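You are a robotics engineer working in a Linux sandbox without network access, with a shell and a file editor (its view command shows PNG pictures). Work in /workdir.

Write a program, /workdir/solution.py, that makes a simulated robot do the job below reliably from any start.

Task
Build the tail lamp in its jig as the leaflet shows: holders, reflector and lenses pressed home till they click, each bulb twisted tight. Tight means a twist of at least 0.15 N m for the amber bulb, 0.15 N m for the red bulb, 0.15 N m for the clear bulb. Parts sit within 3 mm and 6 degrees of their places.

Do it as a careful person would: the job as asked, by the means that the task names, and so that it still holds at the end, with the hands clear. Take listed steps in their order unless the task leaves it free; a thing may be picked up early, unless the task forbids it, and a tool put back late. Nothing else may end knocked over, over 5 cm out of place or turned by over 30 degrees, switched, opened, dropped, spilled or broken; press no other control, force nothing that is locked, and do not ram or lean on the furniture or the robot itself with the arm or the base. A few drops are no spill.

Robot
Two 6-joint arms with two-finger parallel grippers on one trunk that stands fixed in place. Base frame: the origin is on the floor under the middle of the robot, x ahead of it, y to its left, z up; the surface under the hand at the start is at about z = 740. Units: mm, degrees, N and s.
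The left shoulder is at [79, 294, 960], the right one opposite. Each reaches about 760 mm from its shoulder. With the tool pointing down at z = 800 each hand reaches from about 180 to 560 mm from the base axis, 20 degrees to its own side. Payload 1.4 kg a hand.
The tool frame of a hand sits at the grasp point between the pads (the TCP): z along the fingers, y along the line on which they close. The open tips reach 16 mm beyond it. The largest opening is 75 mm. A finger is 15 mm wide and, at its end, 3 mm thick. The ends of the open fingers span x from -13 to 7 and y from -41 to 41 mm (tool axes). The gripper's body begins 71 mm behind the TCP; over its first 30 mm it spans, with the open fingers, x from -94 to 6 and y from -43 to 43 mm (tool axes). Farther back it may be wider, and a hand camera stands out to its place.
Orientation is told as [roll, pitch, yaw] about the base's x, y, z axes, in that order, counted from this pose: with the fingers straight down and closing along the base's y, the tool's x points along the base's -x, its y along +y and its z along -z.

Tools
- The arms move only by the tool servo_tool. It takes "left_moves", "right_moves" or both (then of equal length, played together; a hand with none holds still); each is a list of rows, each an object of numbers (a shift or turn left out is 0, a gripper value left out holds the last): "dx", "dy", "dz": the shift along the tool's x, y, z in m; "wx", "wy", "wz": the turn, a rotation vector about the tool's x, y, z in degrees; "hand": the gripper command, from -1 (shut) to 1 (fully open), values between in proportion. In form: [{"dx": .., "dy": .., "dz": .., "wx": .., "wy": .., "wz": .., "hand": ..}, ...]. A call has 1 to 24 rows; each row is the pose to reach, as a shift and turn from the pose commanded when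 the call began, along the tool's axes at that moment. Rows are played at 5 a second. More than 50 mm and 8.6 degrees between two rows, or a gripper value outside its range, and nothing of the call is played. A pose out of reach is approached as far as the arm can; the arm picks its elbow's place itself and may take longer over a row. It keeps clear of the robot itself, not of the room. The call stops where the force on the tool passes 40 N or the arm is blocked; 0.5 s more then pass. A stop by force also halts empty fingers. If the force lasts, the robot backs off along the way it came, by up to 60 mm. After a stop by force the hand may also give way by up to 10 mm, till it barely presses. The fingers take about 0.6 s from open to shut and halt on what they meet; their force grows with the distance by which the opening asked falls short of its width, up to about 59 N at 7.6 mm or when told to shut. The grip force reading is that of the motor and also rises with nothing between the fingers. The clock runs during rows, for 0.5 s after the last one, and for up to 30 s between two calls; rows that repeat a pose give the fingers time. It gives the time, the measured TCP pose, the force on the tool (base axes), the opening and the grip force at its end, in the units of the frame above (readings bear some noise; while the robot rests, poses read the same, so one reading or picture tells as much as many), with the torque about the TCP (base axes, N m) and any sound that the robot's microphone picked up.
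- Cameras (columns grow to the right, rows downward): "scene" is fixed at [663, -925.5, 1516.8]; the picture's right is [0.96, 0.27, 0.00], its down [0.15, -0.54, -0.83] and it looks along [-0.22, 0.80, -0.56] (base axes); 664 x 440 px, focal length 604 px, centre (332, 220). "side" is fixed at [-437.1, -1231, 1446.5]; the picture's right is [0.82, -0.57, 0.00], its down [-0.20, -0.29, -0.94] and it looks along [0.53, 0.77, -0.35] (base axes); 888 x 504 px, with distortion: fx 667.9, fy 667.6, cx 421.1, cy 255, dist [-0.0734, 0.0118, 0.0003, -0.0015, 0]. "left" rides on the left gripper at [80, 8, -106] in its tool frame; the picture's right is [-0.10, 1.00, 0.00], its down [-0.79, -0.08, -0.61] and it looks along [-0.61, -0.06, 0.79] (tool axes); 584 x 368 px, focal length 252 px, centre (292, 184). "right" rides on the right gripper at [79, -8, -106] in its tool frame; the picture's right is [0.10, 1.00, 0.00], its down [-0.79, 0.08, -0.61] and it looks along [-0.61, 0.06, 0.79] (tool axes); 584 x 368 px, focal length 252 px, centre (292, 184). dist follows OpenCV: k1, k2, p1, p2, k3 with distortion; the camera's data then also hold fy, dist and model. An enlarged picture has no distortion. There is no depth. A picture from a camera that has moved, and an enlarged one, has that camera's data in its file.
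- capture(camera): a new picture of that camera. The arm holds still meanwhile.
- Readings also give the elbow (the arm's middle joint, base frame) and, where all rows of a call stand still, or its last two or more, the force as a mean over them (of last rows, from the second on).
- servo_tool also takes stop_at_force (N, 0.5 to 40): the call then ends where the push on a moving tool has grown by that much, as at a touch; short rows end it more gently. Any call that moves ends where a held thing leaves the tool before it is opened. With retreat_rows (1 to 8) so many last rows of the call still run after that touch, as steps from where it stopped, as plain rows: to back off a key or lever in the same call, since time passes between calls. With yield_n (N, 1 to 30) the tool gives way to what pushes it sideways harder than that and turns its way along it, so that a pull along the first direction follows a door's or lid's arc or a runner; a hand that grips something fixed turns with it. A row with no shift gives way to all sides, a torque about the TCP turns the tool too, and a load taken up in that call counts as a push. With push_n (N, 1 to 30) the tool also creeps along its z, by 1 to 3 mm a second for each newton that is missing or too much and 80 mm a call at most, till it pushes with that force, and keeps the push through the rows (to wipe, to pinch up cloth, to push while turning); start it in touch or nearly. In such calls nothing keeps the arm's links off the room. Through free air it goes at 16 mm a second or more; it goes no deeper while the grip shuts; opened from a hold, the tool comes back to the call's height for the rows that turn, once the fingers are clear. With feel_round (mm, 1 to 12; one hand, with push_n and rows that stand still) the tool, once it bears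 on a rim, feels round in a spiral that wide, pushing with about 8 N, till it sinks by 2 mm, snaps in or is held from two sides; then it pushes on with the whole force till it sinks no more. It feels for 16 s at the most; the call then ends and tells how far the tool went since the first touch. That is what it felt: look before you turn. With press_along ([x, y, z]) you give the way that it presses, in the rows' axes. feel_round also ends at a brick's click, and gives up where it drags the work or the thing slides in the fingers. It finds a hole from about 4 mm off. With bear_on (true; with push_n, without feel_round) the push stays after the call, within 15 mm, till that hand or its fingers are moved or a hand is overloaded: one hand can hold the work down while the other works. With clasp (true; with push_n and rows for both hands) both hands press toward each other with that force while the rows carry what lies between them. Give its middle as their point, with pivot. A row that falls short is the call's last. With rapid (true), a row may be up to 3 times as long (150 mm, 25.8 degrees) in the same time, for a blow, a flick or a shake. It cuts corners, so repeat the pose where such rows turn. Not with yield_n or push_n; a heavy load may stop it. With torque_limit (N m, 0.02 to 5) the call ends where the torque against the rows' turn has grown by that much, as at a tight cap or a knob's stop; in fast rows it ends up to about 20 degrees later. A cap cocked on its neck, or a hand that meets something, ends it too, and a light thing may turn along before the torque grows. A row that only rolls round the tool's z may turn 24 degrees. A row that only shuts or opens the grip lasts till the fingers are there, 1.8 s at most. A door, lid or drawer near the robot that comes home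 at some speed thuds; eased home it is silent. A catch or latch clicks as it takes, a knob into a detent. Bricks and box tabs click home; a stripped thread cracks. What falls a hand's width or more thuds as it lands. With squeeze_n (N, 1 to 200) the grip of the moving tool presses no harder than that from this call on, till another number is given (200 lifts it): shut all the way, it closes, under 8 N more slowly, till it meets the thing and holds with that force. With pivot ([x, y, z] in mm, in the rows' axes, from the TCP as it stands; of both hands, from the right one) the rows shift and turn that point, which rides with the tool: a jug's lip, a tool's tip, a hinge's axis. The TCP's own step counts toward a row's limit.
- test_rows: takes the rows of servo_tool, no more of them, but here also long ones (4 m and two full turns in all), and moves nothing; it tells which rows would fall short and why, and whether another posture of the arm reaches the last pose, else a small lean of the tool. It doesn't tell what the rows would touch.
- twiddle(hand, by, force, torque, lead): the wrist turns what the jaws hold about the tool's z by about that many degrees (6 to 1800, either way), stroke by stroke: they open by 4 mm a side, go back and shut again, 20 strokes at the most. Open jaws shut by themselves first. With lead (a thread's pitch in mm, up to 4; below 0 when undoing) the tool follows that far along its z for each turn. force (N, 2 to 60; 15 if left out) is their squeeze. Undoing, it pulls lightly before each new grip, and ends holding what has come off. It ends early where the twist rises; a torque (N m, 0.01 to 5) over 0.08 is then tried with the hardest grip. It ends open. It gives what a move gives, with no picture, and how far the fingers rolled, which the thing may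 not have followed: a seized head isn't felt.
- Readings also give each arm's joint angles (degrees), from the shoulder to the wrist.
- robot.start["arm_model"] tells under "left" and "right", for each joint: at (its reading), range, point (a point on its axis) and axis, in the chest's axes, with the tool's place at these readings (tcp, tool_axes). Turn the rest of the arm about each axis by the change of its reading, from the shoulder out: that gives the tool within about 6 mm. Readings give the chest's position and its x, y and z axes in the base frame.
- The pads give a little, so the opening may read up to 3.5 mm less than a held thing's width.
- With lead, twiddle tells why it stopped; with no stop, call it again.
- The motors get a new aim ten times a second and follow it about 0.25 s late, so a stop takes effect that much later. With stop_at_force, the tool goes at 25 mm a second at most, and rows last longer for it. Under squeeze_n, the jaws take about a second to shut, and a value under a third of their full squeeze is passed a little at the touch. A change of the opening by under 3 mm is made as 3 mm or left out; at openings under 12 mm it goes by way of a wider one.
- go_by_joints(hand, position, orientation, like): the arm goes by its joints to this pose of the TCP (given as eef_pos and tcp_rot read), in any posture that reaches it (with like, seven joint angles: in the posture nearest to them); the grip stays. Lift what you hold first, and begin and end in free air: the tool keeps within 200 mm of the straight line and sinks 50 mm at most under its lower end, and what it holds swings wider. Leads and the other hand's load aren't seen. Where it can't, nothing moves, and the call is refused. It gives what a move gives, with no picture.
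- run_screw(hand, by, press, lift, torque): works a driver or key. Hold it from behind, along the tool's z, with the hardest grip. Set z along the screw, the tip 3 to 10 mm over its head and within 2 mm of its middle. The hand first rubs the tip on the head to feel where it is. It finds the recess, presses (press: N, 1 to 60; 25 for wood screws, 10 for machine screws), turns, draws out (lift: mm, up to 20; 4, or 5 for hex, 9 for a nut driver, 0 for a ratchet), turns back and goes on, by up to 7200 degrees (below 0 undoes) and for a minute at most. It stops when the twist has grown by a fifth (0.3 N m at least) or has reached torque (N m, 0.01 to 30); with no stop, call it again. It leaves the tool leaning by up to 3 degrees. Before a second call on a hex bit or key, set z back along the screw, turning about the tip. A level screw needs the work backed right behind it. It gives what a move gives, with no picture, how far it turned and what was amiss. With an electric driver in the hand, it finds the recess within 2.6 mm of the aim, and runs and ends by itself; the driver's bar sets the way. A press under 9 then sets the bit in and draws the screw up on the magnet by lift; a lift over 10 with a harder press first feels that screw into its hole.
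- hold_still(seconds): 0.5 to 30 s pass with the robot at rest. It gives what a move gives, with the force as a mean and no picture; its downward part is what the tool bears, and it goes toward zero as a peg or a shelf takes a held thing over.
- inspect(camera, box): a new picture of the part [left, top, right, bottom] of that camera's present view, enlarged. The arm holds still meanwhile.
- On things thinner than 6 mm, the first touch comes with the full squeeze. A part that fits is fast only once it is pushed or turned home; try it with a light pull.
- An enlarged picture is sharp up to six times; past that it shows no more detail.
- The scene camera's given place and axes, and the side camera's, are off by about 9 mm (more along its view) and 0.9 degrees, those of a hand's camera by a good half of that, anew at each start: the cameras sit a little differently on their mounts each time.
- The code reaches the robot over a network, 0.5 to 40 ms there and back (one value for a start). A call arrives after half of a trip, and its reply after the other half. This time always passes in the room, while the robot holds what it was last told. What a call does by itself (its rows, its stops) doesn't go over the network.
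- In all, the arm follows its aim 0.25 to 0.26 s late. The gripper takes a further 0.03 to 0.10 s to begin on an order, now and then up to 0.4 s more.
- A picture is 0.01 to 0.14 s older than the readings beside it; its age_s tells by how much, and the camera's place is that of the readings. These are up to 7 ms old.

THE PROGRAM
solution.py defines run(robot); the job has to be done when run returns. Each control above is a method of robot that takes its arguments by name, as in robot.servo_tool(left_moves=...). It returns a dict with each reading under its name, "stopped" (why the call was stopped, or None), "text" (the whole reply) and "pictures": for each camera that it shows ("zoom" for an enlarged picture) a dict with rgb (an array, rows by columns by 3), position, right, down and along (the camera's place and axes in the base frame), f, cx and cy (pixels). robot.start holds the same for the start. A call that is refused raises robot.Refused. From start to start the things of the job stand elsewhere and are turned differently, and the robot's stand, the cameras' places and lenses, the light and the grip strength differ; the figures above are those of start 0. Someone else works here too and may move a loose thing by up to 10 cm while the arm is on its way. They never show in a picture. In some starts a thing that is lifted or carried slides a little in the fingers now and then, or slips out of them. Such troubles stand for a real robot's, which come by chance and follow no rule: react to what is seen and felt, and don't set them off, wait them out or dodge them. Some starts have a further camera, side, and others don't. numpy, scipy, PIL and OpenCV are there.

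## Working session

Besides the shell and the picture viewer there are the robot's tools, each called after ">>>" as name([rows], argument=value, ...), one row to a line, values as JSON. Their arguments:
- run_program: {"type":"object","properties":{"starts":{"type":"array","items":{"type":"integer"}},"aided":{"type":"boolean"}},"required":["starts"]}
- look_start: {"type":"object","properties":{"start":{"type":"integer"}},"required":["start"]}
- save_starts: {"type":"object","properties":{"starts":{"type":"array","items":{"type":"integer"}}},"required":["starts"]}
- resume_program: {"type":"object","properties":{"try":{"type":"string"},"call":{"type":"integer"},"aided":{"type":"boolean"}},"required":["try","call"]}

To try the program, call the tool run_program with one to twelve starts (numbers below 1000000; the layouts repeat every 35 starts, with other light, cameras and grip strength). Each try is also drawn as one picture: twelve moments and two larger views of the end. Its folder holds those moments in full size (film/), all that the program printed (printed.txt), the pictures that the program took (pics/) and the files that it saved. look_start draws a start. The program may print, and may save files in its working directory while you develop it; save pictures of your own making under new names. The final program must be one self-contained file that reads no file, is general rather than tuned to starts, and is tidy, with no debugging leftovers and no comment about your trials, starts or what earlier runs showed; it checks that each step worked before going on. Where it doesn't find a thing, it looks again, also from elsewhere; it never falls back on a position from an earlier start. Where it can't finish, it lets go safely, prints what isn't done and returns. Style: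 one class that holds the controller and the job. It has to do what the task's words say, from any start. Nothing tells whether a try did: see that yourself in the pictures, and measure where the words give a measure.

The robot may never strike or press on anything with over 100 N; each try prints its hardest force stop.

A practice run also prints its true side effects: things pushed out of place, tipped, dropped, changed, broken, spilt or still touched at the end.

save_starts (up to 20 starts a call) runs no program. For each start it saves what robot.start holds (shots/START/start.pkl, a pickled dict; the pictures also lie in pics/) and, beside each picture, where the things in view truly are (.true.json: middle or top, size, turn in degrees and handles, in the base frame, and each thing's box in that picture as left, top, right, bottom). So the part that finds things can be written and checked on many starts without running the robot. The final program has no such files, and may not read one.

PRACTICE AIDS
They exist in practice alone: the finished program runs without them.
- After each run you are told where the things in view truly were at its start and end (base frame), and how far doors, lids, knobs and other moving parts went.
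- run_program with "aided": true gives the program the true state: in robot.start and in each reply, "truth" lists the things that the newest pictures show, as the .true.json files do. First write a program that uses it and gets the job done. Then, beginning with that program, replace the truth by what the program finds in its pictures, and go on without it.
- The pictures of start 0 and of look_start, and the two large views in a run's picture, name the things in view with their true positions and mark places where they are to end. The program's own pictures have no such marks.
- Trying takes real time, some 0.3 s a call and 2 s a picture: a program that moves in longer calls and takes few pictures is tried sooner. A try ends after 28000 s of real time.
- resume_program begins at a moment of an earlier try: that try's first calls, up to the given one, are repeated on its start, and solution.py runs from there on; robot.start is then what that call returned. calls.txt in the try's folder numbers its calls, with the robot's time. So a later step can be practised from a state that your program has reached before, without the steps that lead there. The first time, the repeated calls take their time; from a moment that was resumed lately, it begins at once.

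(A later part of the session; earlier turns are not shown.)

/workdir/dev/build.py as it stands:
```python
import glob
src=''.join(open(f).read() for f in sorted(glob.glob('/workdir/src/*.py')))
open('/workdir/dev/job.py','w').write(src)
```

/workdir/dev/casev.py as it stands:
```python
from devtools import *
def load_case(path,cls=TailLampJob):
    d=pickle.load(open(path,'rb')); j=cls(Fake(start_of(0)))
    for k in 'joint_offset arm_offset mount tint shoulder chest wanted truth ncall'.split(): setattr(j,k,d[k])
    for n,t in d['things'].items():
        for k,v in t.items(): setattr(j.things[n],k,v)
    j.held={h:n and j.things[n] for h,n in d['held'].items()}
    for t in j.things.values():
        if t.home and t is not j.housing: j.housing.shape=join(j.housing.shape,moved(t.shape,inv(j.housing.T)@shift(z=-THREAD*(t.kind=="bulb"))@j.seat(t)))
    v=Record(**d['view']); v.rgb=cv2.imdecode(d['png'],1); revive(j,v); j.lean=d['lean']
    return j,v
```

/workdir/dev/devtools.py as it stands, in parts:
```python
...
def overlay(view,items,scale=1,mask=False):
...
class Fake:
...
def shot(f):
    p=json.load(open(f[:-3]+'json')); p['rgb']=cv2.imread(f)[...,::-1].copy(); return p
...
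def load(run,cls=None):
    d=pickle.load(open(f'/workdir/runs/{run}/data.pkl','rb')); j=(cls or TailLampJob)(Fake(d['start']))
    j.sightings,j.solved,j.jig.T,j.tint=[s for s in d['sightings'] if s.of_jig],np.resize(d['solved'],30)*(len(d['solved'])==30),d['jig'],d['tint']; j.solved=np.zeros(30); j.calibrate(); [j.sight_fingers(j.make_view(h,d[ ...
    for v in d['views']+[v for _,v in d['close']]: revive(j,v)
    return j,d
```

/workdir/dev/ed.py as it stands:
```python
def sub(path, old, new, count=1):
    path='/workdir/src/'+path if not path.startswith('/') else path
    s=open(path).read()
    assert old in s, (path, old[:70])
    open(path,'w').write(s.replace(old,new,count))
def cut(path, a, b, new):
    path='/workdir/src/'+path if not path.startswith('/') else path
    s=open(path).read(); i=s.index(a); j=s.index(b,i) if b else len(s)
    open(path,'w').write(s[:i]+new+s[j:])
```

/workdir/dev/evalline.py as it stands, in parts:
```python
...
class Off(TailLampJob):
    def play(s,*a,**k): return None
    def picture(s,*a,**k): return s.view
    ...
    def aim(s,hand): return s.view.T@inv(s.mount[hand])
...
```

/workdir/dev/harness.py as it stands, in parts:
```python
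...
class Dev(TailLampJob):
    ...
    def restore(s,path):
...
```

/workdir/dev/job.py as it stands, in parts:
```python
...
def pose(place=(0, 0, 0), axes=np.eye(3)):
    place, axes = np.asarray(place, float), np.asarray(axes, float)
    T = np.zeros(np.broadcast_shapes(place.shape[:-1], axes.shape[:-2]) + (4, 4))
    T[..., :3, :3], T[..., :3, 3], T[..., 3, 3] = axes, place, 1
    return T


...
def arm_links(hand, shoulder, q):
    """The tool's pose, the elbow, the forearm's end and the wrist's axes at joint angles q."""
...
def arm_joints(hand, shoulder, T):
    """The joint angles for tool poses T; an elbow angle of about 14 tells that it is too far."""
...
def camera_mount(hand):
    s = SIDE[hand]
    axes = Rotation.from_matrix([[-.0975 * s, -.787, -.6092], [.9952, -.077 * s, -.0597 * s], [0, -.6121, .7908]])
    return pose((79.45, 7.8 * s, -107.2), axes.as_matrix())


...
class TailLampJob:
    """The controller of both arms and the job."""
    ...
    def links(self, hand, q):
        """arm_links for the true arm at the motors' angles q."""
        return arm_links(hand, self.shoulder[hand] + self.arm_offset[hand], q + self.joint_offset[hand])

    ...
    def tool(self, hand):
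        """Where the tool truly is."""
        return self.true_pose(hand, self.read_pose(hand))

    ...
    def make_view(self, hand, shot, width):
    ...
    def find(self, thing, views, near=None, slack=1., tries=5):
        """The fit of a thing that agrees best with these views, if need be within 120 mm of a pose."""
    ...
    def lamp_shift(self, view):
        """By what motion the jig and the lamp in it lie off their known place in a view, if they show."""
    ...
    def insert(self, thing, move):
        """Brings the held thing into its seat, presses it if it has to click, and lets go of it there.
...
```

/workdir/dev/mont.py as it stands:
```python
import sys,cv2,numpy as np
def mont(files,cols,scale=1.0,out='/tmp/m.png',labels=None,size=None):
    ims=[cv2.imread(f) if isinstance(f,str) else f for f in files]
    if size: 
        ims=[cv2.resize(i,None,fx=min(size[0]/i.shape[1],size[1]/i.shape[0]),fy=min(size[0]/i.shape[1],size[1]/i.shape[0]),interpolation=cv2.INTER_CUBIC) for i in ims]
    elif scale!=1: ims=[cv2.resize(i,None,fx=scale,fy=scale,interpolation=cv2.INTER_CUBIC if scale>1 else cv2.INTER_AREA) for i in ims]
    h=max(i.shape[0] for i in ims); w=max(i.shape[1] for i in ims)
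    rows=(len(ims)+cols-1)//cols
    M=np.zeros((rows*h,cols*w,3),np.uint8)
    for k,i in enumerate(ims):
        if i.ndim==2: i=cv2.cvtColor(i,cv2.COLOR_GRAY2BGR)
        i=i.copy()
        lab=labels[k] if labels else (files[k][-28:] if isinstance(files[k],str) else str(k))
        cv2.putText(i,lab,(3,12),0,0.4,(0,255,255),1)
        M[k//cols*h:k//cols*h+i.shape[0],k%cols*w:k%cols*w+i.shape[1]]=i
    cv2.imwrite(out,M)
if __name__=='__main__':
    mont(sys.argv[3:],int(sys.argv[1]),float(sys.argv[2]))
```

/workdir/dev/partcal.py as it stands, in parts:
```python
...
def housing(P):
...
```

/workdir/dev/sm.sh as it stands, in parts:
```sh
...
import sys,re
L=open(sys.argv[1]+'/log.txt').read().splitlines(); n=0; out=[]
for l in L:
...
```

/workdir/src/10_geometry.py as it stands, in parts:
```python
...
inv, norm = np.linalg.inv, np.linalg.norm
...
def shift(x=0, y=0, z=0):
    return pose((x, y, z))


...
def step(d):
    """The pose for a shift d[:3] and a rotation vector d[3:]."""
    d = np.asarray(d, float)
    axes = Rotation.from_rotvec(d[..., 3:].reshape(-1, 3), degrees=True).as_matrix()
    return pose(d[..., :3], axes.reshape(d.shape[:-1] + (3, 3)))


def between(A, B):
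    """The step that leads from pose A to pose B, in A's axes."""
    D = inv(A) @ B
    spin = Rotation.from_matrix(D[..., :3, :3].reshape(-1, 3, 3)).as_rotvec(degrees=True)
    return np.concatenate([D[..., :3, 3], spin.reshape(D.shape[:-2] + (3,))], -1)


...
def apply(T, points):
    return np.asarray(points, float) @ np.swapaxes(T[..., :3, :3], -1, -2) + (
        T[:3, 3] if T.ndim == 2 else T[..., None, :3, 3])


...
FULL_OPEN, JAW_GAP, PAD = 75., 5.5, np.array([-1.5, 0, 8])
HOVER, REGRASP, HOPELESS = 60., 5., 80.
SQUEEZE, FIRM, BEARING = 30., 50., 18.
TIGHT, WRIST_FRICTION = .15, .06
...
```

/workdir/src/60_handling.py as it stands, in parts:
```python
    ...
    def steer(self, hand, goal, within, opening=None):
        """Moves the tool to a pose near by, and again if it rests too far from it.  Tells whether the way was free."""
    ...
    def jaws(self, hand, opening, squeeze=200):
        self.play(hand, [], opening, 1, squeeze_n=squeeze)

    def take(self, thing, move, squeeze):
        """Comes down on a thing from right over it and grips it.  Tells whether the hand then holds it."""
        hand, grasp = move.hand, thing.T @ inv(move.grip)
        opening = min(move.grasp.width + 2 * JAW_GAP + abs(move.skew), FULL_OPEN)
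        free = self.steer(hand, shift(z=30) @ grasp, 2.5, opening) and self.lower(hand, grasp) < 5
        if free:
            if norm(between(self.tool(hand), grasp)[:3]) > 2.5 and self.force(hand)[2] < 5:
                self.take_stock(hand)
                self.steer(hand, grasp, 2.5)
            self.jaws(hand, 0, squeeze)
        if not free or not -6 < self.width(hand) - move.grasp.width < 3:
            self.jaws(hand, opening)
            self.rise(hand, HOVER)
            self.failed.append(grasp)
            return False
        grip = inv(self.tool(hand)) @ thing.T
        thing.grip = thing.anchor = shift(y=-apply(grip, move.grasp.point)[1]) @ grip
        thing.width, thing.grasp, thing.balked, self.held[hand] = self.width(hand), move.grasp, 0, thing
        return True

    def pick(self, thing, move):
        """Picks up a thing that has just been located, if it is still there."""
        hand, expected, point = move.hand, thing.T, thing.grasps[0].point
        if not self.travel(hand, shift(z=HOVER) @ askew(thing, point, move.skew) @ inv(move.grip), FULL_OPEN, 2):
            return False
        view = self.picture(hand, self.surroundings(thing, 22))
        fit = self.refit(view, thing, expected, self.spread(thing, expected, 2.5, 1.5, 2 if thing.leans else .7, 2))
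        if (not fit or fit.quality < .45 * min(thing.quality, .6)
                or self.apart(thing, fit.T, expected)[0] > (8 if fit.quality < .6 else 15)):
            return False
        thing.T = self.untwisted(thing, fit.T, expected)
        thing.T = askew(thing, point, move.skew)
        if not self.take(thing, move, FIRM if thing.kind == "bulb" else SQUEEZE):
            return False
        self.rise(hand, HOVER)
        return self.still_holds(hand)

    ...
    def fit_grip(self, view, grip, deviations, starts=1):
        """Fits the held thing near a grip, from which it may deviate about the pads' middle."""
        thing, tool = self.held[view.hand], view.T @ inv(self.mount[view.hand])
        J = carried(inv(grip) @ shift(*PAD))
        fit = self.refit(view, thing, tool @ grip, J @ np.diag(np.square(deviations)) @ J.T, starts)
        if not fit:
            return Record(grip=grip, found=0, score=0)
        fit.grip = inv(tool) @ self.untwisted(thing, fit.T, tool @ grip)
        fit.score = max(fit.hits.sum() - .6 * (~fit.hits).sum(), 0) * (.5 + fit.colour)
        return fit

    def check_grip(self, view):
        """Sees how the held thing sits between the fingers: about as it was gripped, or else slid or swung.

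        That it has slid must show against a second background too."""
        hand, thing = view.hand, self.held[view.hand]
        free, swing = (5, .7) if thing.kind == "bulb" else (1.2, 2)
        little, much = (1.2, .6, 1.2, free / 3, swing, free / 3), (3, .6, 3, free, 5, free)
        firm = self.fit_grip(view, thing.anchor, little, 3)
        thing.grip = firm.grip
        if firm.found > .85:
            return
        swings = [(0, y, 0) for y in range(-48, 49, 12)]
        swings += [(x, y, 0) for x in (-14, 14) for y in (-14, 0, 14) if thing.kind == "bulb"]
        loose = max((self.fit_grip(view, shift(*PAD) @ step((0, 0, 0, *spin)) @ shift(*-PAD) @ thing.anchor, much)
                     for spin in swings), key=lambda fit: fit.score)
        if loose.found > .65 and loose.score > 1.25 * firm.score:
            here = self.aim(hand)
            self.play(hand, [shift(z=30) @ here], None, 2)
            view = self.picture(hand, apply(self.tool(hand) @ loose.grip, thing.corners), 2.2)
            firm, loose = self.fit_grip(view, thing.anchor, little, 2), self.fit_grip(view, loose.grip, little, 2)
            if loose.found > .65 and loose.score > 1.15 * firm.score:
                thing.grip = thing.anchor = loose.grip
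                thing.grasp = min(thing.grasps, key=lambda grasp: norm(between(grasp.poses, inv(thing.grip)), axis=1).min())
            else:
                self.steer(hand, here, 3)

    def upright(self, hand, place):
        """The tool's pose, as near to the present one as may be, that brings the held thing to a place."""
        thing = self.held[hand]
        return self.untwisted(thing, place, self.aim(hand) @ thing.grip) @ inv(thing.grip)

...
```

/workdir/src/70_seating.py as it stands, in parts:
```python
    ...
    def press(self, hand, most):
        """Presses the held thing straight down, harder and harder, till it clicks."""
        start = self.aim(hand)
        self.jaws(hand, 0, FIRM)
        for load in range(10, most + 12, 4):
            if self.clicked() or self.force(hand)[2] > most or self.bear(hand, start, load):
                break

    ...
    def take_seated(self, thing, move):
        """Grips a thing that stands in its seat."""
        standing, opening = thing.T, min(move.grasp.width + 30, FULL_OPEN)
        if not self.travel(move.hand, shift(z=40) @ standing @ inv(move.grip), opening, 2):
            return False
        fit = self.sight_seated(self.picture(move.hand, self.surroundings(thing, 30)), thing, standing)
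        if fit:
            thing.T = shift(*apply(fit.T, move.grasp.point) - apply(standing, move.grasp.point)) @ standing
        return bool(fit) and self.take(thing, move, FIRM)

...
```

View /tmp/m.png

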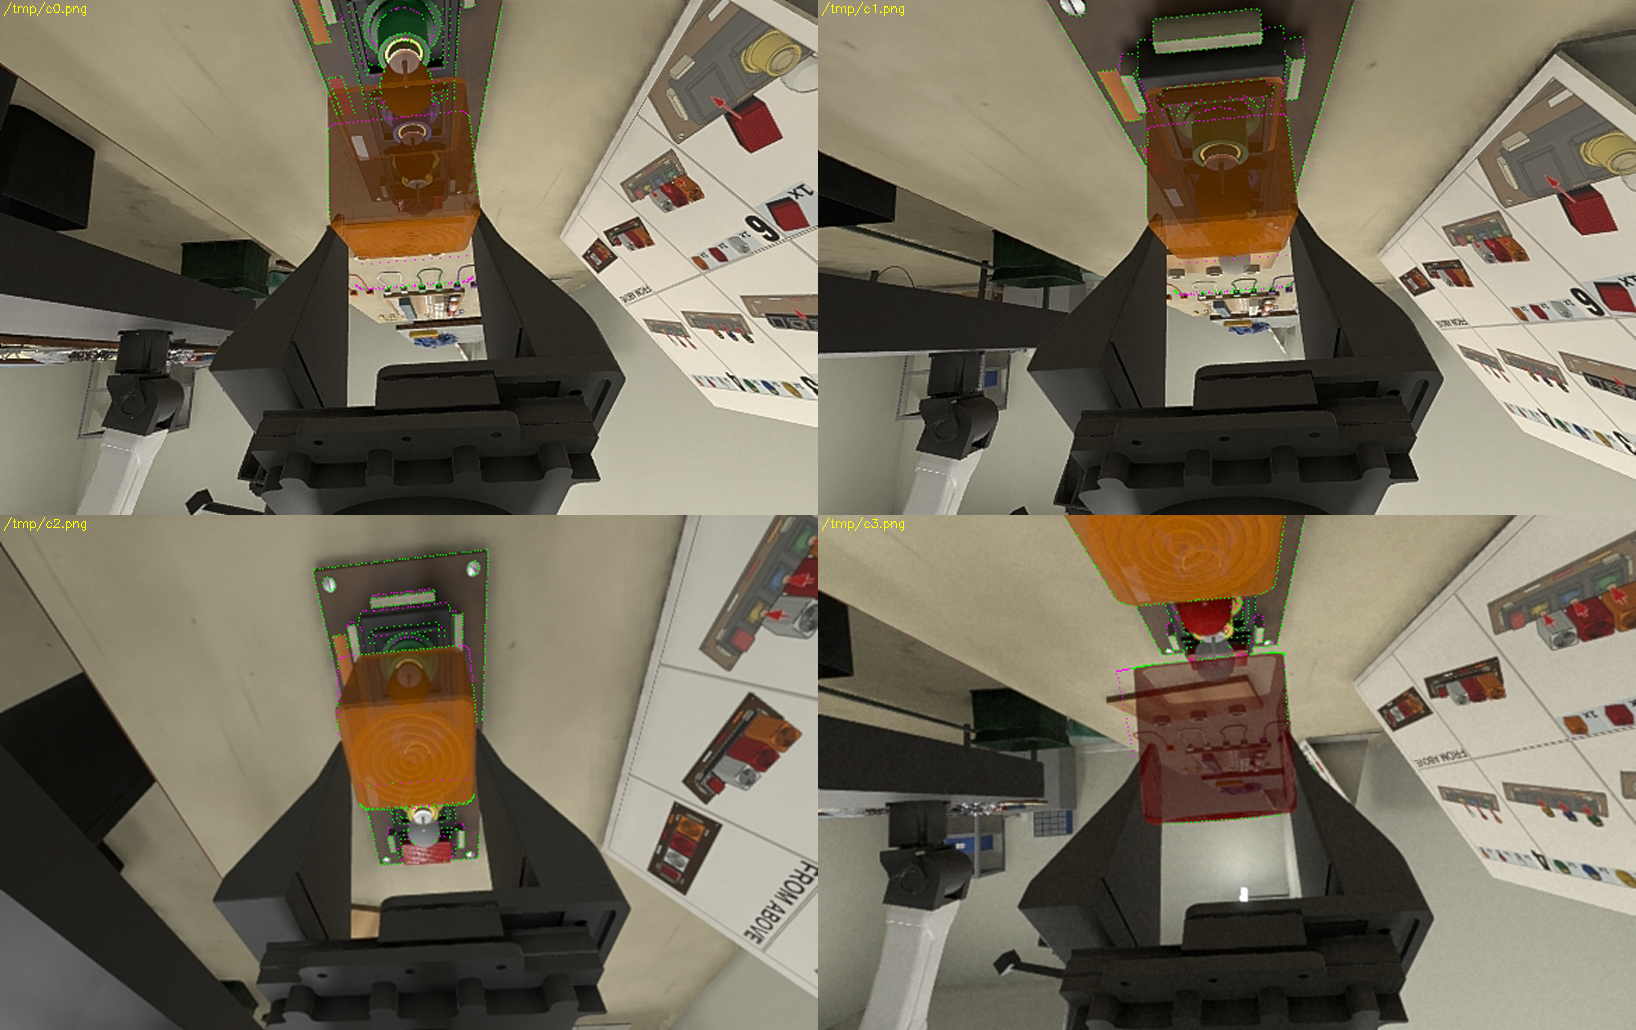

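```bash
cd /workdir/dev && python3 - <<'E'
from ed import *
cut('60_handling.py','    def check_grip(self, view):','    def upright(','''    def check_grip(self, view):
        """Sees how the held thing sits between the fingers: about as it was gripped, or else slid down or swung.

        That it has moved so must show against a second background too."""
        hand, thing = view.hand, self.held[view.hand]
        free, swing = (5, .7) if thing.kind == "bulb" else (1.2, 2)
        little, much = (1.2, .6, 1.2, free / 3, swing, free / 3), (3, .6, 3, free, 5, free)
        firm = self.fit_grip(view, thing.anchor, little, 3)
        thing.grip = firm.grip
        if firm.found > .85:
            return
        down = -self.tool(hand)[2, :3] * (1, 0, 1)
        changes = [(0, 0, 0, 0, y, 0) for y in range(-48, 49, 12)]
        changes += [(*down * slide, 0, y, 0) for slide in (7, 14, 21) for y in (-12, 0, 12)]
        changes += [(0, 0, 0, x, y, 0) for x in (-14, 14) for y in (-14, 0, 14) if thing.kind == "bulb"]
        loose = max((self.fit_grip(view, shift(*PAD) @ step(d) @ shift(*-PAD) @ thing.anchor, much) for d in changes),
                    key=lambda fit: fit.score)
        if loose.found > .65 and loose.score > 1.2 * firm.score:
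            here = self.aim(hand)
            self.play(hand, [shift(z=30) @ here], None, 2)
            view = self.picture(hand, apply(self.tool(hand) @ loose.grip, thing.corners), 2.2)
            firm, loose = self.fit_grip(view, thing.anchor, little, 3), self.fit_grip(view, loose.grip, little, 2)
            if loose.found > .65 and loose.score > 1.12 * firm.score:
                thing.grip = thing.anchor = loose.grip
                thing.grasp = min(thing.grasps, key=lambda grasp: norm(between(grasp.poses, inv(thing.grip)), axis=1).min())
            else:
                self.steer(hand, here, 3)

''')
sub('60_handling.py','''        fit.score = max(fit.hits.sum() - .6 * (~fit.hits).sum(), 0) * (.5 + fit.colour)
''','''        swung = norm(between(thing.anchor, fit.grip)[3:])
        fit.score = max(fit.hits.sum() - .6 * (~fit.hits).sum(), 0) * (.5 + fit.colour) * (1 - swung / 150)
''')
sub('60_handling.py','self.take(thing, move, FIRM if thing.kind == "bulb" else SQUEEZE)','self.take(thing, move)')
sub('60_handling.py','def take(self, thing, move, squeeze):','def take(self, thing, move):')
sub('60_handling.py','self.jaws(hand, 0, squeeze)','self.jaws(hand, 0, SQUEEZE)')
sub('70_seating.py','self.take(thing, move, FIRM)','self.take(thing, move)')
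sub('70_seating.py','        self.jaws(hand, 0, FIRM)\n','')
sub('10_geometry.py','SQUEEZE, FIRM, BEARING = 30., 50., 18.','SQUEEZE, BEARING = 50., 18.')
E
python3 build.py; time OMP_NUM_THREADS=1 python3 evalline.py n;
```

```text
none ['031_start3/cases/0763g']
holder 89 xy med 1.02 p90 2.05 max 3.6 z mean 0.5 sd 0.8 slid 0 cpu 0.16 0.18
    029s5#0199[-0.5  2.6  0.2]t-1 029s5#0202[-0.4  3.2  0.8]t-1 029s5#0207[0.4 2.8 0.5]t-1 029s5#0212[-0.1  3.6  0.6]t-1 031s3#0217[2.7 0.2 0.7]t-0
bulb 92 xy med 1.24 p90 2.59 max 128.6 z mean 0.1 sd 1.7 slid 3 cpu 0.13 0.36
    026s0#0371[-2.  -0.7  1.7]t14S 026s0#0374[6.1 3.5 1.9]t35S 029s0#0280[-0.   1.3 -0.3]t-16 029s2#0479[-0.   0.1 -0.9]t-16 029s2#0585[-119.8  -46.8   14.9]t80 031s10#0347[ 2.6  0.2 -0.3]t0 031s2#0500[-3.7 -0.1  0.6]t1 031s3#0340[ 2.9 -0.1 -0.3]t-1 031s3#0498[ 2.4 -1.1 -0.4]t-2 031s9#0460[-0.4 -4.7  0.6]t-0 031s9#0463[-0.8 -2.8  0.4]t-1
reflector 46 xy med 1.06 p90 1.98 max 2.7 z mean 0.8 sd 1.0 slid 0 cpu 0.08 0.26
    029s4#0503[0.3 2.7 5.6]t2
lens 66 xy med 1.38 p90 2.65 max 7.5 z mean -0.5 sd 1.3 slid 6 cpu 0.12 0.25
    029s4#0591[0.  2.8 0.9]t1 029s4#0598[-0.  -3.7 -0.8]t-1 029s4#0609[-0.1 -2.7 -0.6]t0 029s6#0487[ 0.6 -3.  -1.1]t2 031s2#0683[-0.1  2.6  0.4]t2 031s3#0685[-0.6  7.5 -6.6]t23S 031s3#0723[ 2.3  1.3 -0.2]t0 031s3#0808[-0.2  3.4  0.5]t1
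real	2m8.582s
user	4m10.058s
sys	0m1.973s
```

```bash
cd /workdir/dev && time OMP_NUM_THREADS=1 python3 evalline.py p
```

```text
none ['031_start3/cases/0763g']
holder 89 xy med 1.01 p90 2.19 max 3.6 z mean 0.5 sd 0.9 slid 82 cpu 0.43 0.17
    026s0#0197[ 3.4 -1.2  1.7]t10S 029s5#0199[-0.5  2.9  0.4]t-1S 029s5#0202[-0.4  3.2  0.7]t-1S 029s5#0207[0.3 3.1 0.6]t-1S 029s5#0212[-0.1  3.6  0.6]t-1S 031s9#0243[0.6 2.6 0.5]t-0S
bulb 92 xy med 1.15 p90 2.46 max 129.3 z mean 0.1 sd 2.5 slid 87 cpu 0.74 0.35
    026s0#0281[-1.5 -1.2  1.4]t13S 026s0#0287[-1.3 -0.4  1.5]t12S 026s0#0371[-2.  -0.7  1.7]t14S 026s0#0374[-4.5 -7.7 -6.7]t24S 026s1#0323[1.5 0.7 0. ]t7S 026s1#0368[ 1.  -3.   1.7]t18S 026s1#0372[ 1.5 -0.7  2. ]t12S 029s0#0280[-0.5  0.1 -0.1]t-10S 029s2#0479[-0.2 -0.  -0.8]t-13S 029s2#0585[-121.6  -44.    22.1]t94 029s3#0642[-0.6  0.5 -0.4]t8S 029s4#0445[ 0.5 -1.5  2.5]t8S 031s10#0347[ 2.7  0.2 -0.3]t1S 031s2#0500[-5.6  0.6  0.8]t6S 031s8#0468[-2.7 -0.3  0.1]t4S 031s9#0460[-0.4 -4.8  0.6]t1S 031s9#0463[-0.8 -2.8  0.4]t-0S
reflector 46 xy med 1.18 p90 1.95 max 2.7 z mean 0.6 sd 1.4 slid 46 cpu 0.40 0.25
    026s1#0434[-0.  -1.2 -6.3]t24S 029s4#0503[0.3 2.7 5.6]t2S
lens 66 xy med 1.44 p90 2.80 max 7.0 z mean -0.0 sd 4.3 slid 58 cpu 0.44 0.24
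    029s4#0559[ 0.2 -3.6  0.4]t1S 029s4#0598[ 0.  -4.3  0.4]t1S 029s4#0605[-0.5 -6.  -7.9]t17S 029s4#0609[ 0.1 -4.1 -0.8]t0S 029s6#0487[ 0.8 -6.9 -0.5]t-1S 031s3#0685[0.5 3.1 1.5]t2S 031s3#0723[ 2.3  1.4 -0.2]t0S 031s3#0808[-0.3  2.9 -0.1]t-1S 031s3#0812[ 0.2  2.4 -4. ]t15S 031s9#0576[-0.9  1.6 32.5]t2
real	3m4.060s
user	5m59.179s
sys	0m2.048s
```

```bash
cd /workdir && grep -H -E "SLID|thud|left the tool|slip" runs/02[6-9]*/log.txt runs/03*/log.txt | sed 's/runs\///;s/\/log.txt//' | cut -c1-230; awk '/plan amber lens/{f=1} f{print}' runs/031_start8/log.txt | cut -c1-200 | head -30
```

```text
026_start0: SLID clear bulb [  6.2  -0.3   2.2  -2.3 -36.7  -2. ] found0.74 #374
031_start10: SLID amber bulb [ -1.1  -0.3  -0.3  -5.2  -0.1 -15.2] #330
031_start2: SLID reflector [-7.6  1.7 -9.8  0.1 32.5 -0.2] #566
031_start3: SLID reflector [-1.   0.6 -3.6  0.6  1.4 -0. ] #615
031_start3: SLID red lens [  2.    1.5  -1.4   0.  -23.1   0.7] #687
031_start3: SLID red lens [ 4.1 -1.3  5.2 -1.2 27.8 -0.1] #693
031_start7: SLID reflector [-2.9 -0.4 -0.2  0.5  3.4 -0.5] #508
031_start7:  #632 t666 l6  at[357.6 -52.9 854.1] F[ 1.8 -1.3 -0.1] M0.04 w25.4 g0 stopped in row 1 (left hand): the held thing left the tool; the commanded pose is now the measured one
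031_start7: SLID amber lens [ 2.   3.6  4.4  3.5 -9.2 -1. ] #661
031_start7: SLID amber lens [-6.5  0.3 -4.9  2.   6.7 -0.2] #763
031_start7: SLID amber lens [-5.   0.8  3.8  0.4  7.8  0.1] #893
031_start8: SLID red bulb [ -1.6  -1.6   0.3 -13.4  -5.8   2.8] #386
031_start8:  #541 t577 l24  at[389.6 293.6 861.6] F[-0.3  0.6  0.1] M-0.03 w25.0 g0 stopped in row 8 (left hand): the held thing left the tool; the commanded pose is now the measured one
031_start8: SLID amber lens [ 6.5  0.1 -6.8 -0.3 -2.3  0.6] #570
031_start8: SLID amber lens [ 2.1 -0.2  1.  -2.8 14.1  0.1] #592
031_start8: SLID amber lens [ 3.3 -0.  -6.8  0.7  4.6  1. ] #670
031_start8: SLID amber lens [-5.9  1.4  1.8  1.   8.9  0.2] #705
031_start8: SLID amber lens [ 6.7  0.7 -3.6 -2.2  2.1 -0.6] #718
031_start8: SLID amber lens [-1.8  0.3  1.9 -1.  35.8  0.6] #781
031_start8: SLID amber lens [  8.2  -0.1  -3.6   0.6 -29.2   0.4] #787
031_start8: SLID amber lens [ 0.7 -0.3 -4.7 -1.8  0.3 -3. ] #820
031_start8: SLID amber lens [ 3.6  2.2 -1.8  1.8 -2.2  1.4] #834
031_start8: SLID amber lens [-3.9  0.6  5.   3.4 35.8 -1.2] #913
031_start8: SLID amber lens [ 12.    0.6  -5.   -0.6 -32.8   0.8] #930
031_start9: SLID amber lens [ 13.4   1.3   1.2   0.8 -39.8   0.9] #578
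 plan amber lens left lean12 cost1.6 final=True skew0 to[497.3  36.6 811.4]
  #529 t562 r11  at[ 266.3 -329.9  995.3] F[ 0.8 -0.4  0.6] M-0.04 w74.9 g0 
  #531 t564 l9  at[448.5 351.3 868.1] F[-2.2  0.1  0.6] M0.03 w74.9 g0 
 accept amber lens True q0.99 at[457.2 346.8 762.5] tilt1 err[-1.8  5.8 -5.5] ttilt0 #532
= locate amber lens -> True #532 t564
 plan amber lens left lean12 cost1.6 final=True skew0 to[497.3  36.6 811.4]
  #534 t568 l15  at[458.  346.1 839.2] F[ 0.7 -0.1  0.2] M0.04 w74.9 g0 
 refit amber lens q0.93 found0.94 col0.99 n294 d[-0.6 -0.4  0.6] rot[ 1.4  0.5 -0.6] #535 true[459.0, 341.0, 768.0] tilt0 mine[456.6 346.3 763.2]
  #536 t570 l3 stop12 at[457.5 346.3 810.1] F[-1.3  0.3  0.7] M0.0 w66.8 g0 
  #537 t572 l7 stop10 at[457.8 346.2 781.7] F[-0.6  0.2  0.2] M0.01 w66.8 g0 
 lower left0.9 None
  #538 t573 l1 sque30.0 at[458.3 346.5 781.3] F[-1.6  0.2  1.5] M-0.01 w55.4 g32 
  #539 t574 l3  at[460.1 345.8 840.3] F[ 0.5  0.1 -0.8] M0.0 w55.4 g32 
= pick amber lens -> True #539 t574
  #541 t577 l24  at[389.6 293.6 861.6] F[-0.3  0.6  0.1] M-0.03 w25.0 g0 stopped in row 8 (left hand): the held thing left the tool; the commanded pose is now the measured one
= insert amber lens -> False #541 t577
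= install amber lens -> False #541 t577
  #543 t580 l12  at[452.9  -5.2 879.9] F[ 3.1 -1.9  0.3] M0.0 w74.9 g0 
 refit jig q0.03 found0.24 col0.12 n542 d[-0.6 -1.6  0. ] rot[-0.  -0.1 -0.6] #544 
= sight_seated housing -> None #544 t580
  #546 t583 l8  at[481.1  15.8 842.7] F[-1.   0.5  0. ] M0.01 w74.9 g0 
 refit jig q0.01 found0.20 col0.03 n391 d[ 0.7 -2.7  0.7] rot[-0.1 -0.6  0.2] #547 
= sight_seated housing -> None #547 t583
  #549 t587 l18  at[440.1 -57.4 842.8] F[ 0.5 -0.7  0.7] M-0.04 w74.9 g0 
 refit jig q0.45 found0.95 col0.47 n495 d[ 1.4 -2.2 -1.2] rot[ 0.2 -0.3 -0. ] #550 
 refit housing q0.59 found0.74 col0.80 n1898 d[-0.  -0.7  0.8] rot[ 0.1 -0.2 -0.3] #550 true[499.0, -51.0, 760.0] tilt0 mine[498.9 -52.8 759.1]
= sight_seated housing -> [ 0.7  0.   0.8  0.1 -0.2 -0.3] #550 t587
= check_housing  -> True #550 t587
= left_standing amber lens -> False #550 t587
 plan amber lens left lean12 cost2.7 final=True skew0 to[497.8  35.9 811.4]
```

```bash
cd /workdir/dev && python3 mont.py 3 1 ../runs/031_start8/ov/544.png ../runs/031_start8/ov/547.png ../runs/031_start8/ov/550.png
```

```text
(no output)
```

View /tmp/m.png

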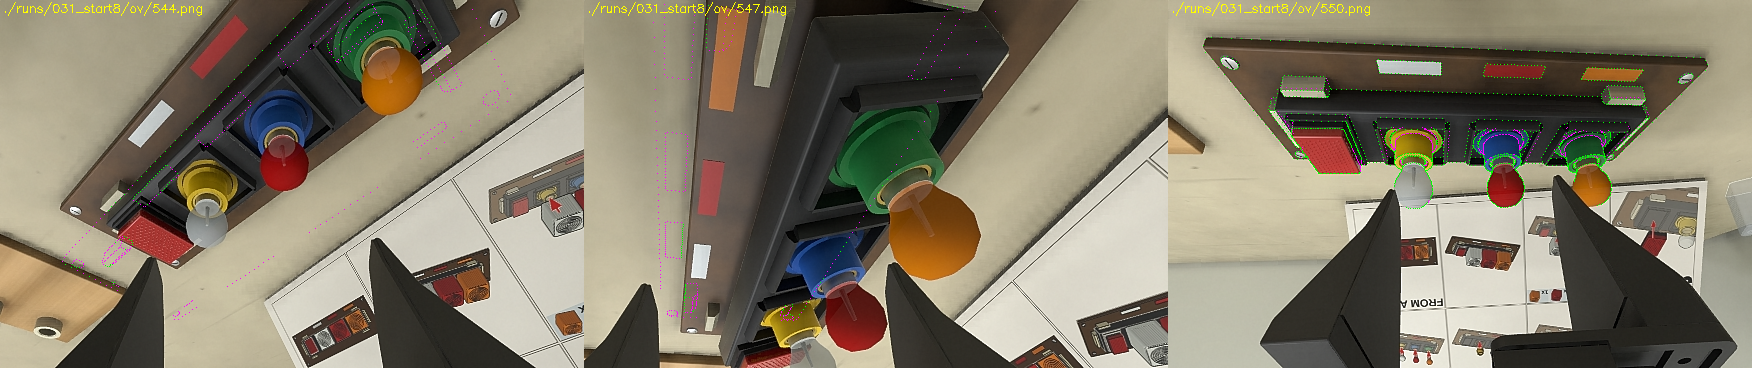

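```bash
cd /workdir && grep -n -E "^ *54[0-9]|^ *550" runs/031_start8/calls.txt | cut -c1-200; ls runs/031_start8/pics | tail -150 | head -5; python3 - <<'E'
import sys; sys.path.insert(0,'dev')
from harness import *
import glob
sts=sorted(glob.glob('runs/031_start8/st/*.pkl'),key=lambda p:int(p.split('/')[-1][:-4])); print([s.split('/')[-1] for s in sts])
d=pickle.load(open('runs/031_start8/st/550.pkl','rb')); j=Dev(Fake(d['start'])); j.restore('runs/031_start8/st/550.pkl')
print(j.joint_offset,j.jig.T)
for f in sorted(glob.glob('runs/031_start8/pics/*.json')):
    p=json.load(open(f))
    if 'position' not in p: continue
    axes=Rotation.from_matrix(np.array([p["right"], p["down"], p["along"]]).T).as_matrix(); T=pose(p['position'],axes)@inv(camera_mount('left'))
    if norm(T[:3,3]-(452.9,-5.2,879.9))<25 or norm(T[:3,3]-(481.1,15.8,842.7))<15 or norm(T[:3,3]-(440.1,-57.4,842.8))<15:
        q=arm_joints('left',j.shoulder['left'],T); print(f,T[:3,3],q,between(T,arm_links('left',j.shoulder['left'],q)[0]),p['f'],p['cx'],p['cy'])
E
rm -f log.txt
```

```text
540:540 574.6 s test_rows
541:541 577.2 s servo_tool
542:542 577.4 s test_rows
543:543 580.3 s servo_tool
544:544 580.3 s inspect
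545:545 580.5 s test_rows
546:546 582.7 s servo_tool
547:547 582.7 s inspect
548:548 583.0 s test_rows
549:549 587.1 s servo_tool
550:550 587.1 s inspect
617_zoom.json
617_zoom.png
623_zoom.json
623_zoom.png
630_zoom.json
['156.pkl', '200.pkl', '229.pkl', '258.pkl', '286.pkl', '369.pkl', '435.pkl', '498.pkl', '527.pkl', '550.pkl', '615.pkl', '683.pkl', '744.pkl', '799.pkl', '863.pkl']
{'left': array([-0.3,  0.4, -1.6, -3.4,  0.1,  5.1]), 'right': array([ 0.3,  1. , -0. ,  2.4,  1.6,  1.4])} [[  0.    1.    0.  497.6]
 [ -1.    0.    0.  -49.9]
 [  0.    0.    1.  748. ]
 [  0.    0.    0.    1. ]]
runs/031_start8/pics/399_zoom.json [461.7   1.4 880.9] [37.  64.7 27.1 79.  89.5 -6.1] [-0.  0. -0. -0. -0. -0.] 412.2 252.7 300.9
runs/031_start8/pics/402_zoom.json [486.5  21.7 838.3] [ 29.9  50.8  64.1  49.2  69.3 -46. ] [ 0. -0.  0.  0.  0. -0.] 439.4 169.1 320.8
runs/031_start8/pics/406_zoom.json [444.8 -47.5 845.9] [ 46.5  53.2  58.4  52.6 114.6  46.2] [ 0. -0. -0. -0.  0.  0.] 307.1 287.7 224.2
runs/031_start8/pics/590_zoom.json [460.8   2.2 881.6] [37.1 63.9 28.5 78.5 89.5 -6.9] [ 0. -0. -0.  0.  0. -0.] 410.0 250.5 299.3
runs/031_start8/pics/593_zoom.json [487.9  19.1 841. ] [ 29.9  50.5  64.1  48.7  68.8 -45.9] [ 0. -0. -0. -0.  0. -0.] 452.4 170.8 330.3
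runs/031_start8/pics/596_zoom.json [446.1 -45.5 841.4] [ 46.4  54.2  57.5  53.2 115.2  46.7] [-0.  0. -0.  0.  0. -0.] 301.6 296.8 220.2
runs/031_start8/pics/657_zoom.json [462.8   0.6 884.8] [37.2 64.4 26.7 79.1 89.6 -7.3] [ 0.  0. -0. -0.  0. -0.] 419.7 250.4 306.4
runs/031_start8/pics/661_zoom.json [483.7  26.7 837.3] [ 29.7  50.4  64.9  49.5  69.8 -45.1] [ 0.  0.  0. -0.  0. -0.] 429.1 175.4 313.3
runs/031_start8/pics/664_zoom.json [447.1 -50.1 843.9] [ 46.6  53.6  58.3  51.6 114.5  45.8] [ 0.  0.  0. -0.  0.  0.] 302.1 279.4 220.6
runs/031_start8/pics/728_zoom.json [461.2   2.3 883.2] [37.  65.1 25.8 80.2 89.3 -7.4] [-0.  0.  0. -0.  0. -0.] 410.4 251.3 299.6
runs/031_start8/pics/731_zoom.json [487.4  19.  843.4] [ 29.9  50.   64.5  48.5  69.  -45.3] [ 0.  0.  0. -0.  0.  0.] 455.7 168.1 332.7
runs/031_start8/pics/734_zoom.json [446.6 -47.1 839.5] [ 46.6  54.1  58.2  52.  115.2  46.1] [ 0.  0.  0. -0.  0.  0.] 299.2 290.8 218.4
runs/031_start8/pics/791_zoom.json [461.2   1.  883.1] [37.3 64.4 27.2 79.1 89.8 -7.1] [-0.  0. -0. -0.  0. -0.] 412.2 250.3 300.9
runs/031_start8/pics/794_zoom.json [485.9  21.8 838.2] [ 29.9  50.2  65.3  48.2  69.3 -45.4] [ 0.  0.  0. -0.  0. -0.] 441.7 166.7 322.4
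runs/031_start8/pics/797_zoom.json [448.2 -48.1 847.1] [ 46.4  53.7  57.4  52.7 114.7  45.9] [ 0. -0.  0. -0.  0.  0.] 301.1 286.0 219.8
runs/031_start8/pics/854_zoom.json [461.4   2.3 882.6] [37.2 63.5 29.1 78.  90.  -7.1] [-0. -0.  0. -0.  0.  0.] 410.4 254.5 299.6
runs/031_start8/pics/914_zoom.json [460.6   1.8 883.2] [37.3 64.4 27.  79.4 90.1 -6.9] [ 0.  0.  0.  0.  0. -0.] 410.0 253.8 299.3
runs/031_start8/pics/917_zoom.json [488.3  21.3 843.2] [ 29.8  50.1  64.3  48.9  69.3 -45.7] [ 0.  0.  0. -0. -0.  0.] 451.5 175.6 329.6
runs/031_start8/pics/920_zoom.json [445.8 -48.2 841.7] [ 46.5  54.3  57.3  53.  114.6  46. ] [ 0. -0.  0. -0.  0.  0.] 304.1 287.2 222.0
runs/031_start8/pics/996_zoom.json [460.7  -0.4 882.3] [37.2 63.8 28.5 78.1 89.3 -6.9] [-0.  0.  0. -0. -0. -0.] 415.8 245.8 303.5
```

```bash
cd /workdir && python3 - <<'E'
import sys; sys.path.insert(0,'dev')
from harness import *
d=pickle.load(open('runs/031_start8/st/550.pkl','rb')); j=Dev(Fake(d['start'])); j.restore('runs/031_start8/st/550.pkl')
ims=[]
for n in (590,593):
    v=j.make_view('left',shot(f'runs/031_start8/pics/{n}_zoom.png'),75.)
    ims.append(overlay(v,[(j.jig.shape,j.jig.T)],1.5))
    j.housing.home=False
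    print(TailLampJob.lamp_shift(j,v))
cv2.imwrite('/tmp/m.png',np.hstack(ims))
print(j.things['amber lens'].T, j.held)
E
rm -rf log.txt ov
```

```text
None
None
[[  0.7  -0.7  -0.1 395.3]
 [  0.7   0.7   0.  293.1]
 [  0.1  -0.1   1.  750. ]
 [  0.    0.    0.    1. ]] {'left': None, 'right': None}
```

View /tmp/m.png

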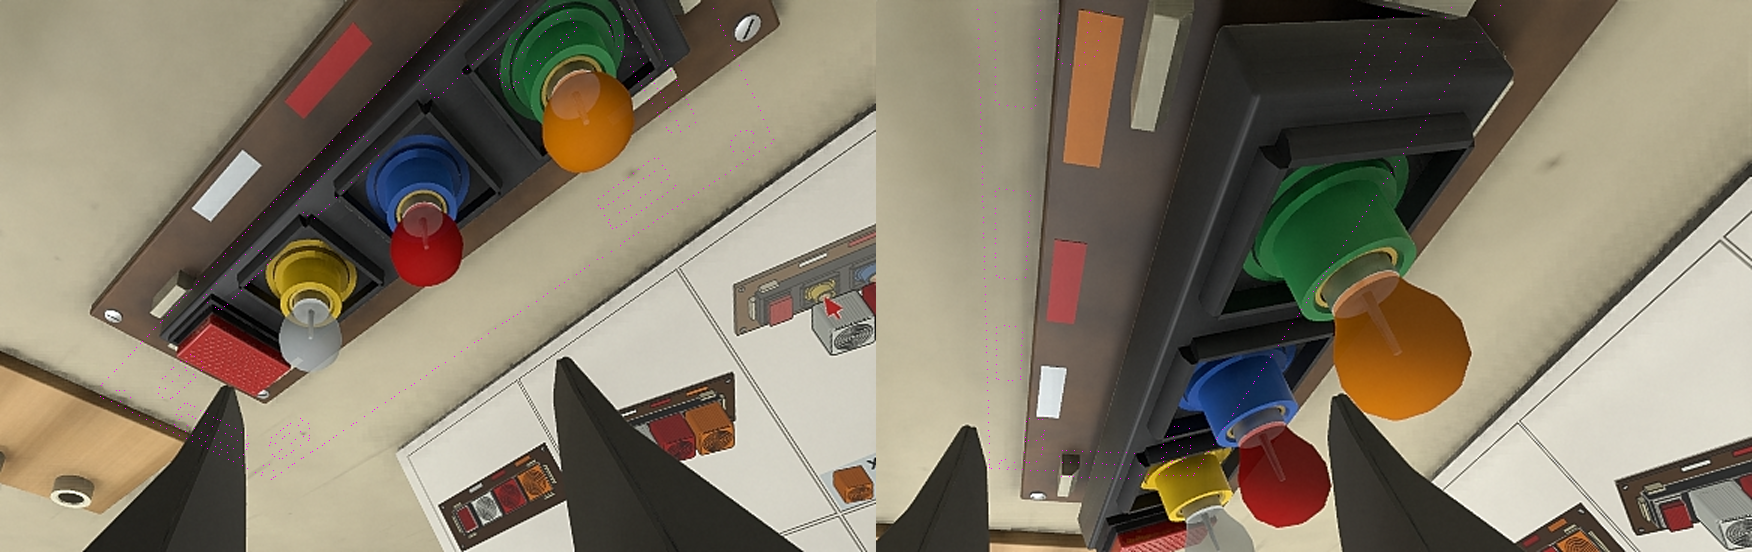

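```bash
cd /workdir && cat runs/031_start8/pics/590_zoom.json; echo; cat runs/031_start8/pics/593_zoom.json; echo; python3 - <<'E'
import sys; sys.path.insert(0,'dev')
from harness import *
d=pickle.load(open('runs/031_start8/st/550.pkl','rb')); j=Dev(Fake(d['start'])); j.restore('runs/031_start8/st/550.pkl')
ims=[]
for n in (590,593,596):
    v=j.make_view('left',shot(f'runs/031_start8/pics/{n}_zoom.png'),75.)
    ims.append(overlay(v,[(j.jig.shape,j.jig.T)],1,True))
    j.housing.home=False
    f=j.find(j.jig,[v],slack=10); print(f and (f.quality,between(j.jig.T,f.T),between(v.T,j.jig.T@inv(f.T)@v.T)))
cv2.imwrite('/tmp/m.png',np.hstack(ims))
for s in j.sightings:
    if s.hand=='left' and s.of_jig: print(s.joints, between(j.jig.T,j.links('left',s.joints)[0]@j.mount['left']@s.seen))
E
rm -rf log.txt ov
```

```text
{"position": [396.8, 73.4, 974.9], "right": [0.7606, 0.6487, 0.0265], "down": [0.4297, -0.5335, 0.7286], "along": [0.4868, -0.5428, -0.6844], "f": 410.0, "cx": 250.5, "cy": 299.3, "age_s": 0.047}
{"position": [475.7, 138.0, 900.9], "right": [0.9951, 0.0979, 0.0094], "down": [0.0337, -0.43, 0.9022], "along": [0.0924, -0.8975, -0.4312], "f": 452.4, "cx": 170.8, "cy": 330.3, "age_s": 0.035}
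None
None
None
[21.8 19.8 74.8 85.6 90.1 10.1] [-3.2 -7.1  3.1 -1.7 -2.2 -1.6]
[43.6 51.9 41.2 82.2 98.3 42.7] [-1.2  2.5 -1.  -0.2 -0.1  0.2]
[ 50.8  56.7  54.8  56.5 121.5  24.4] [-4.3 -8.   4.8 -1.8 -0.1  0.2]
[26.4 68.2 30.7 73.6 73.5 42.2] [ -2.6 -10.8  -7.6  -2.6  -2.3  -0.7]
[ 35.7  56.8  38.2  74.9  86.8 -19.6] [ 0.5  0.8 -0.5 -0.1 -0.2 -0.3]
[ 43.4  43.4  77.3  38.7 105.7  23.5] [ 1.2 -1.   0.9 -0.4 -0.1  0.3]
```

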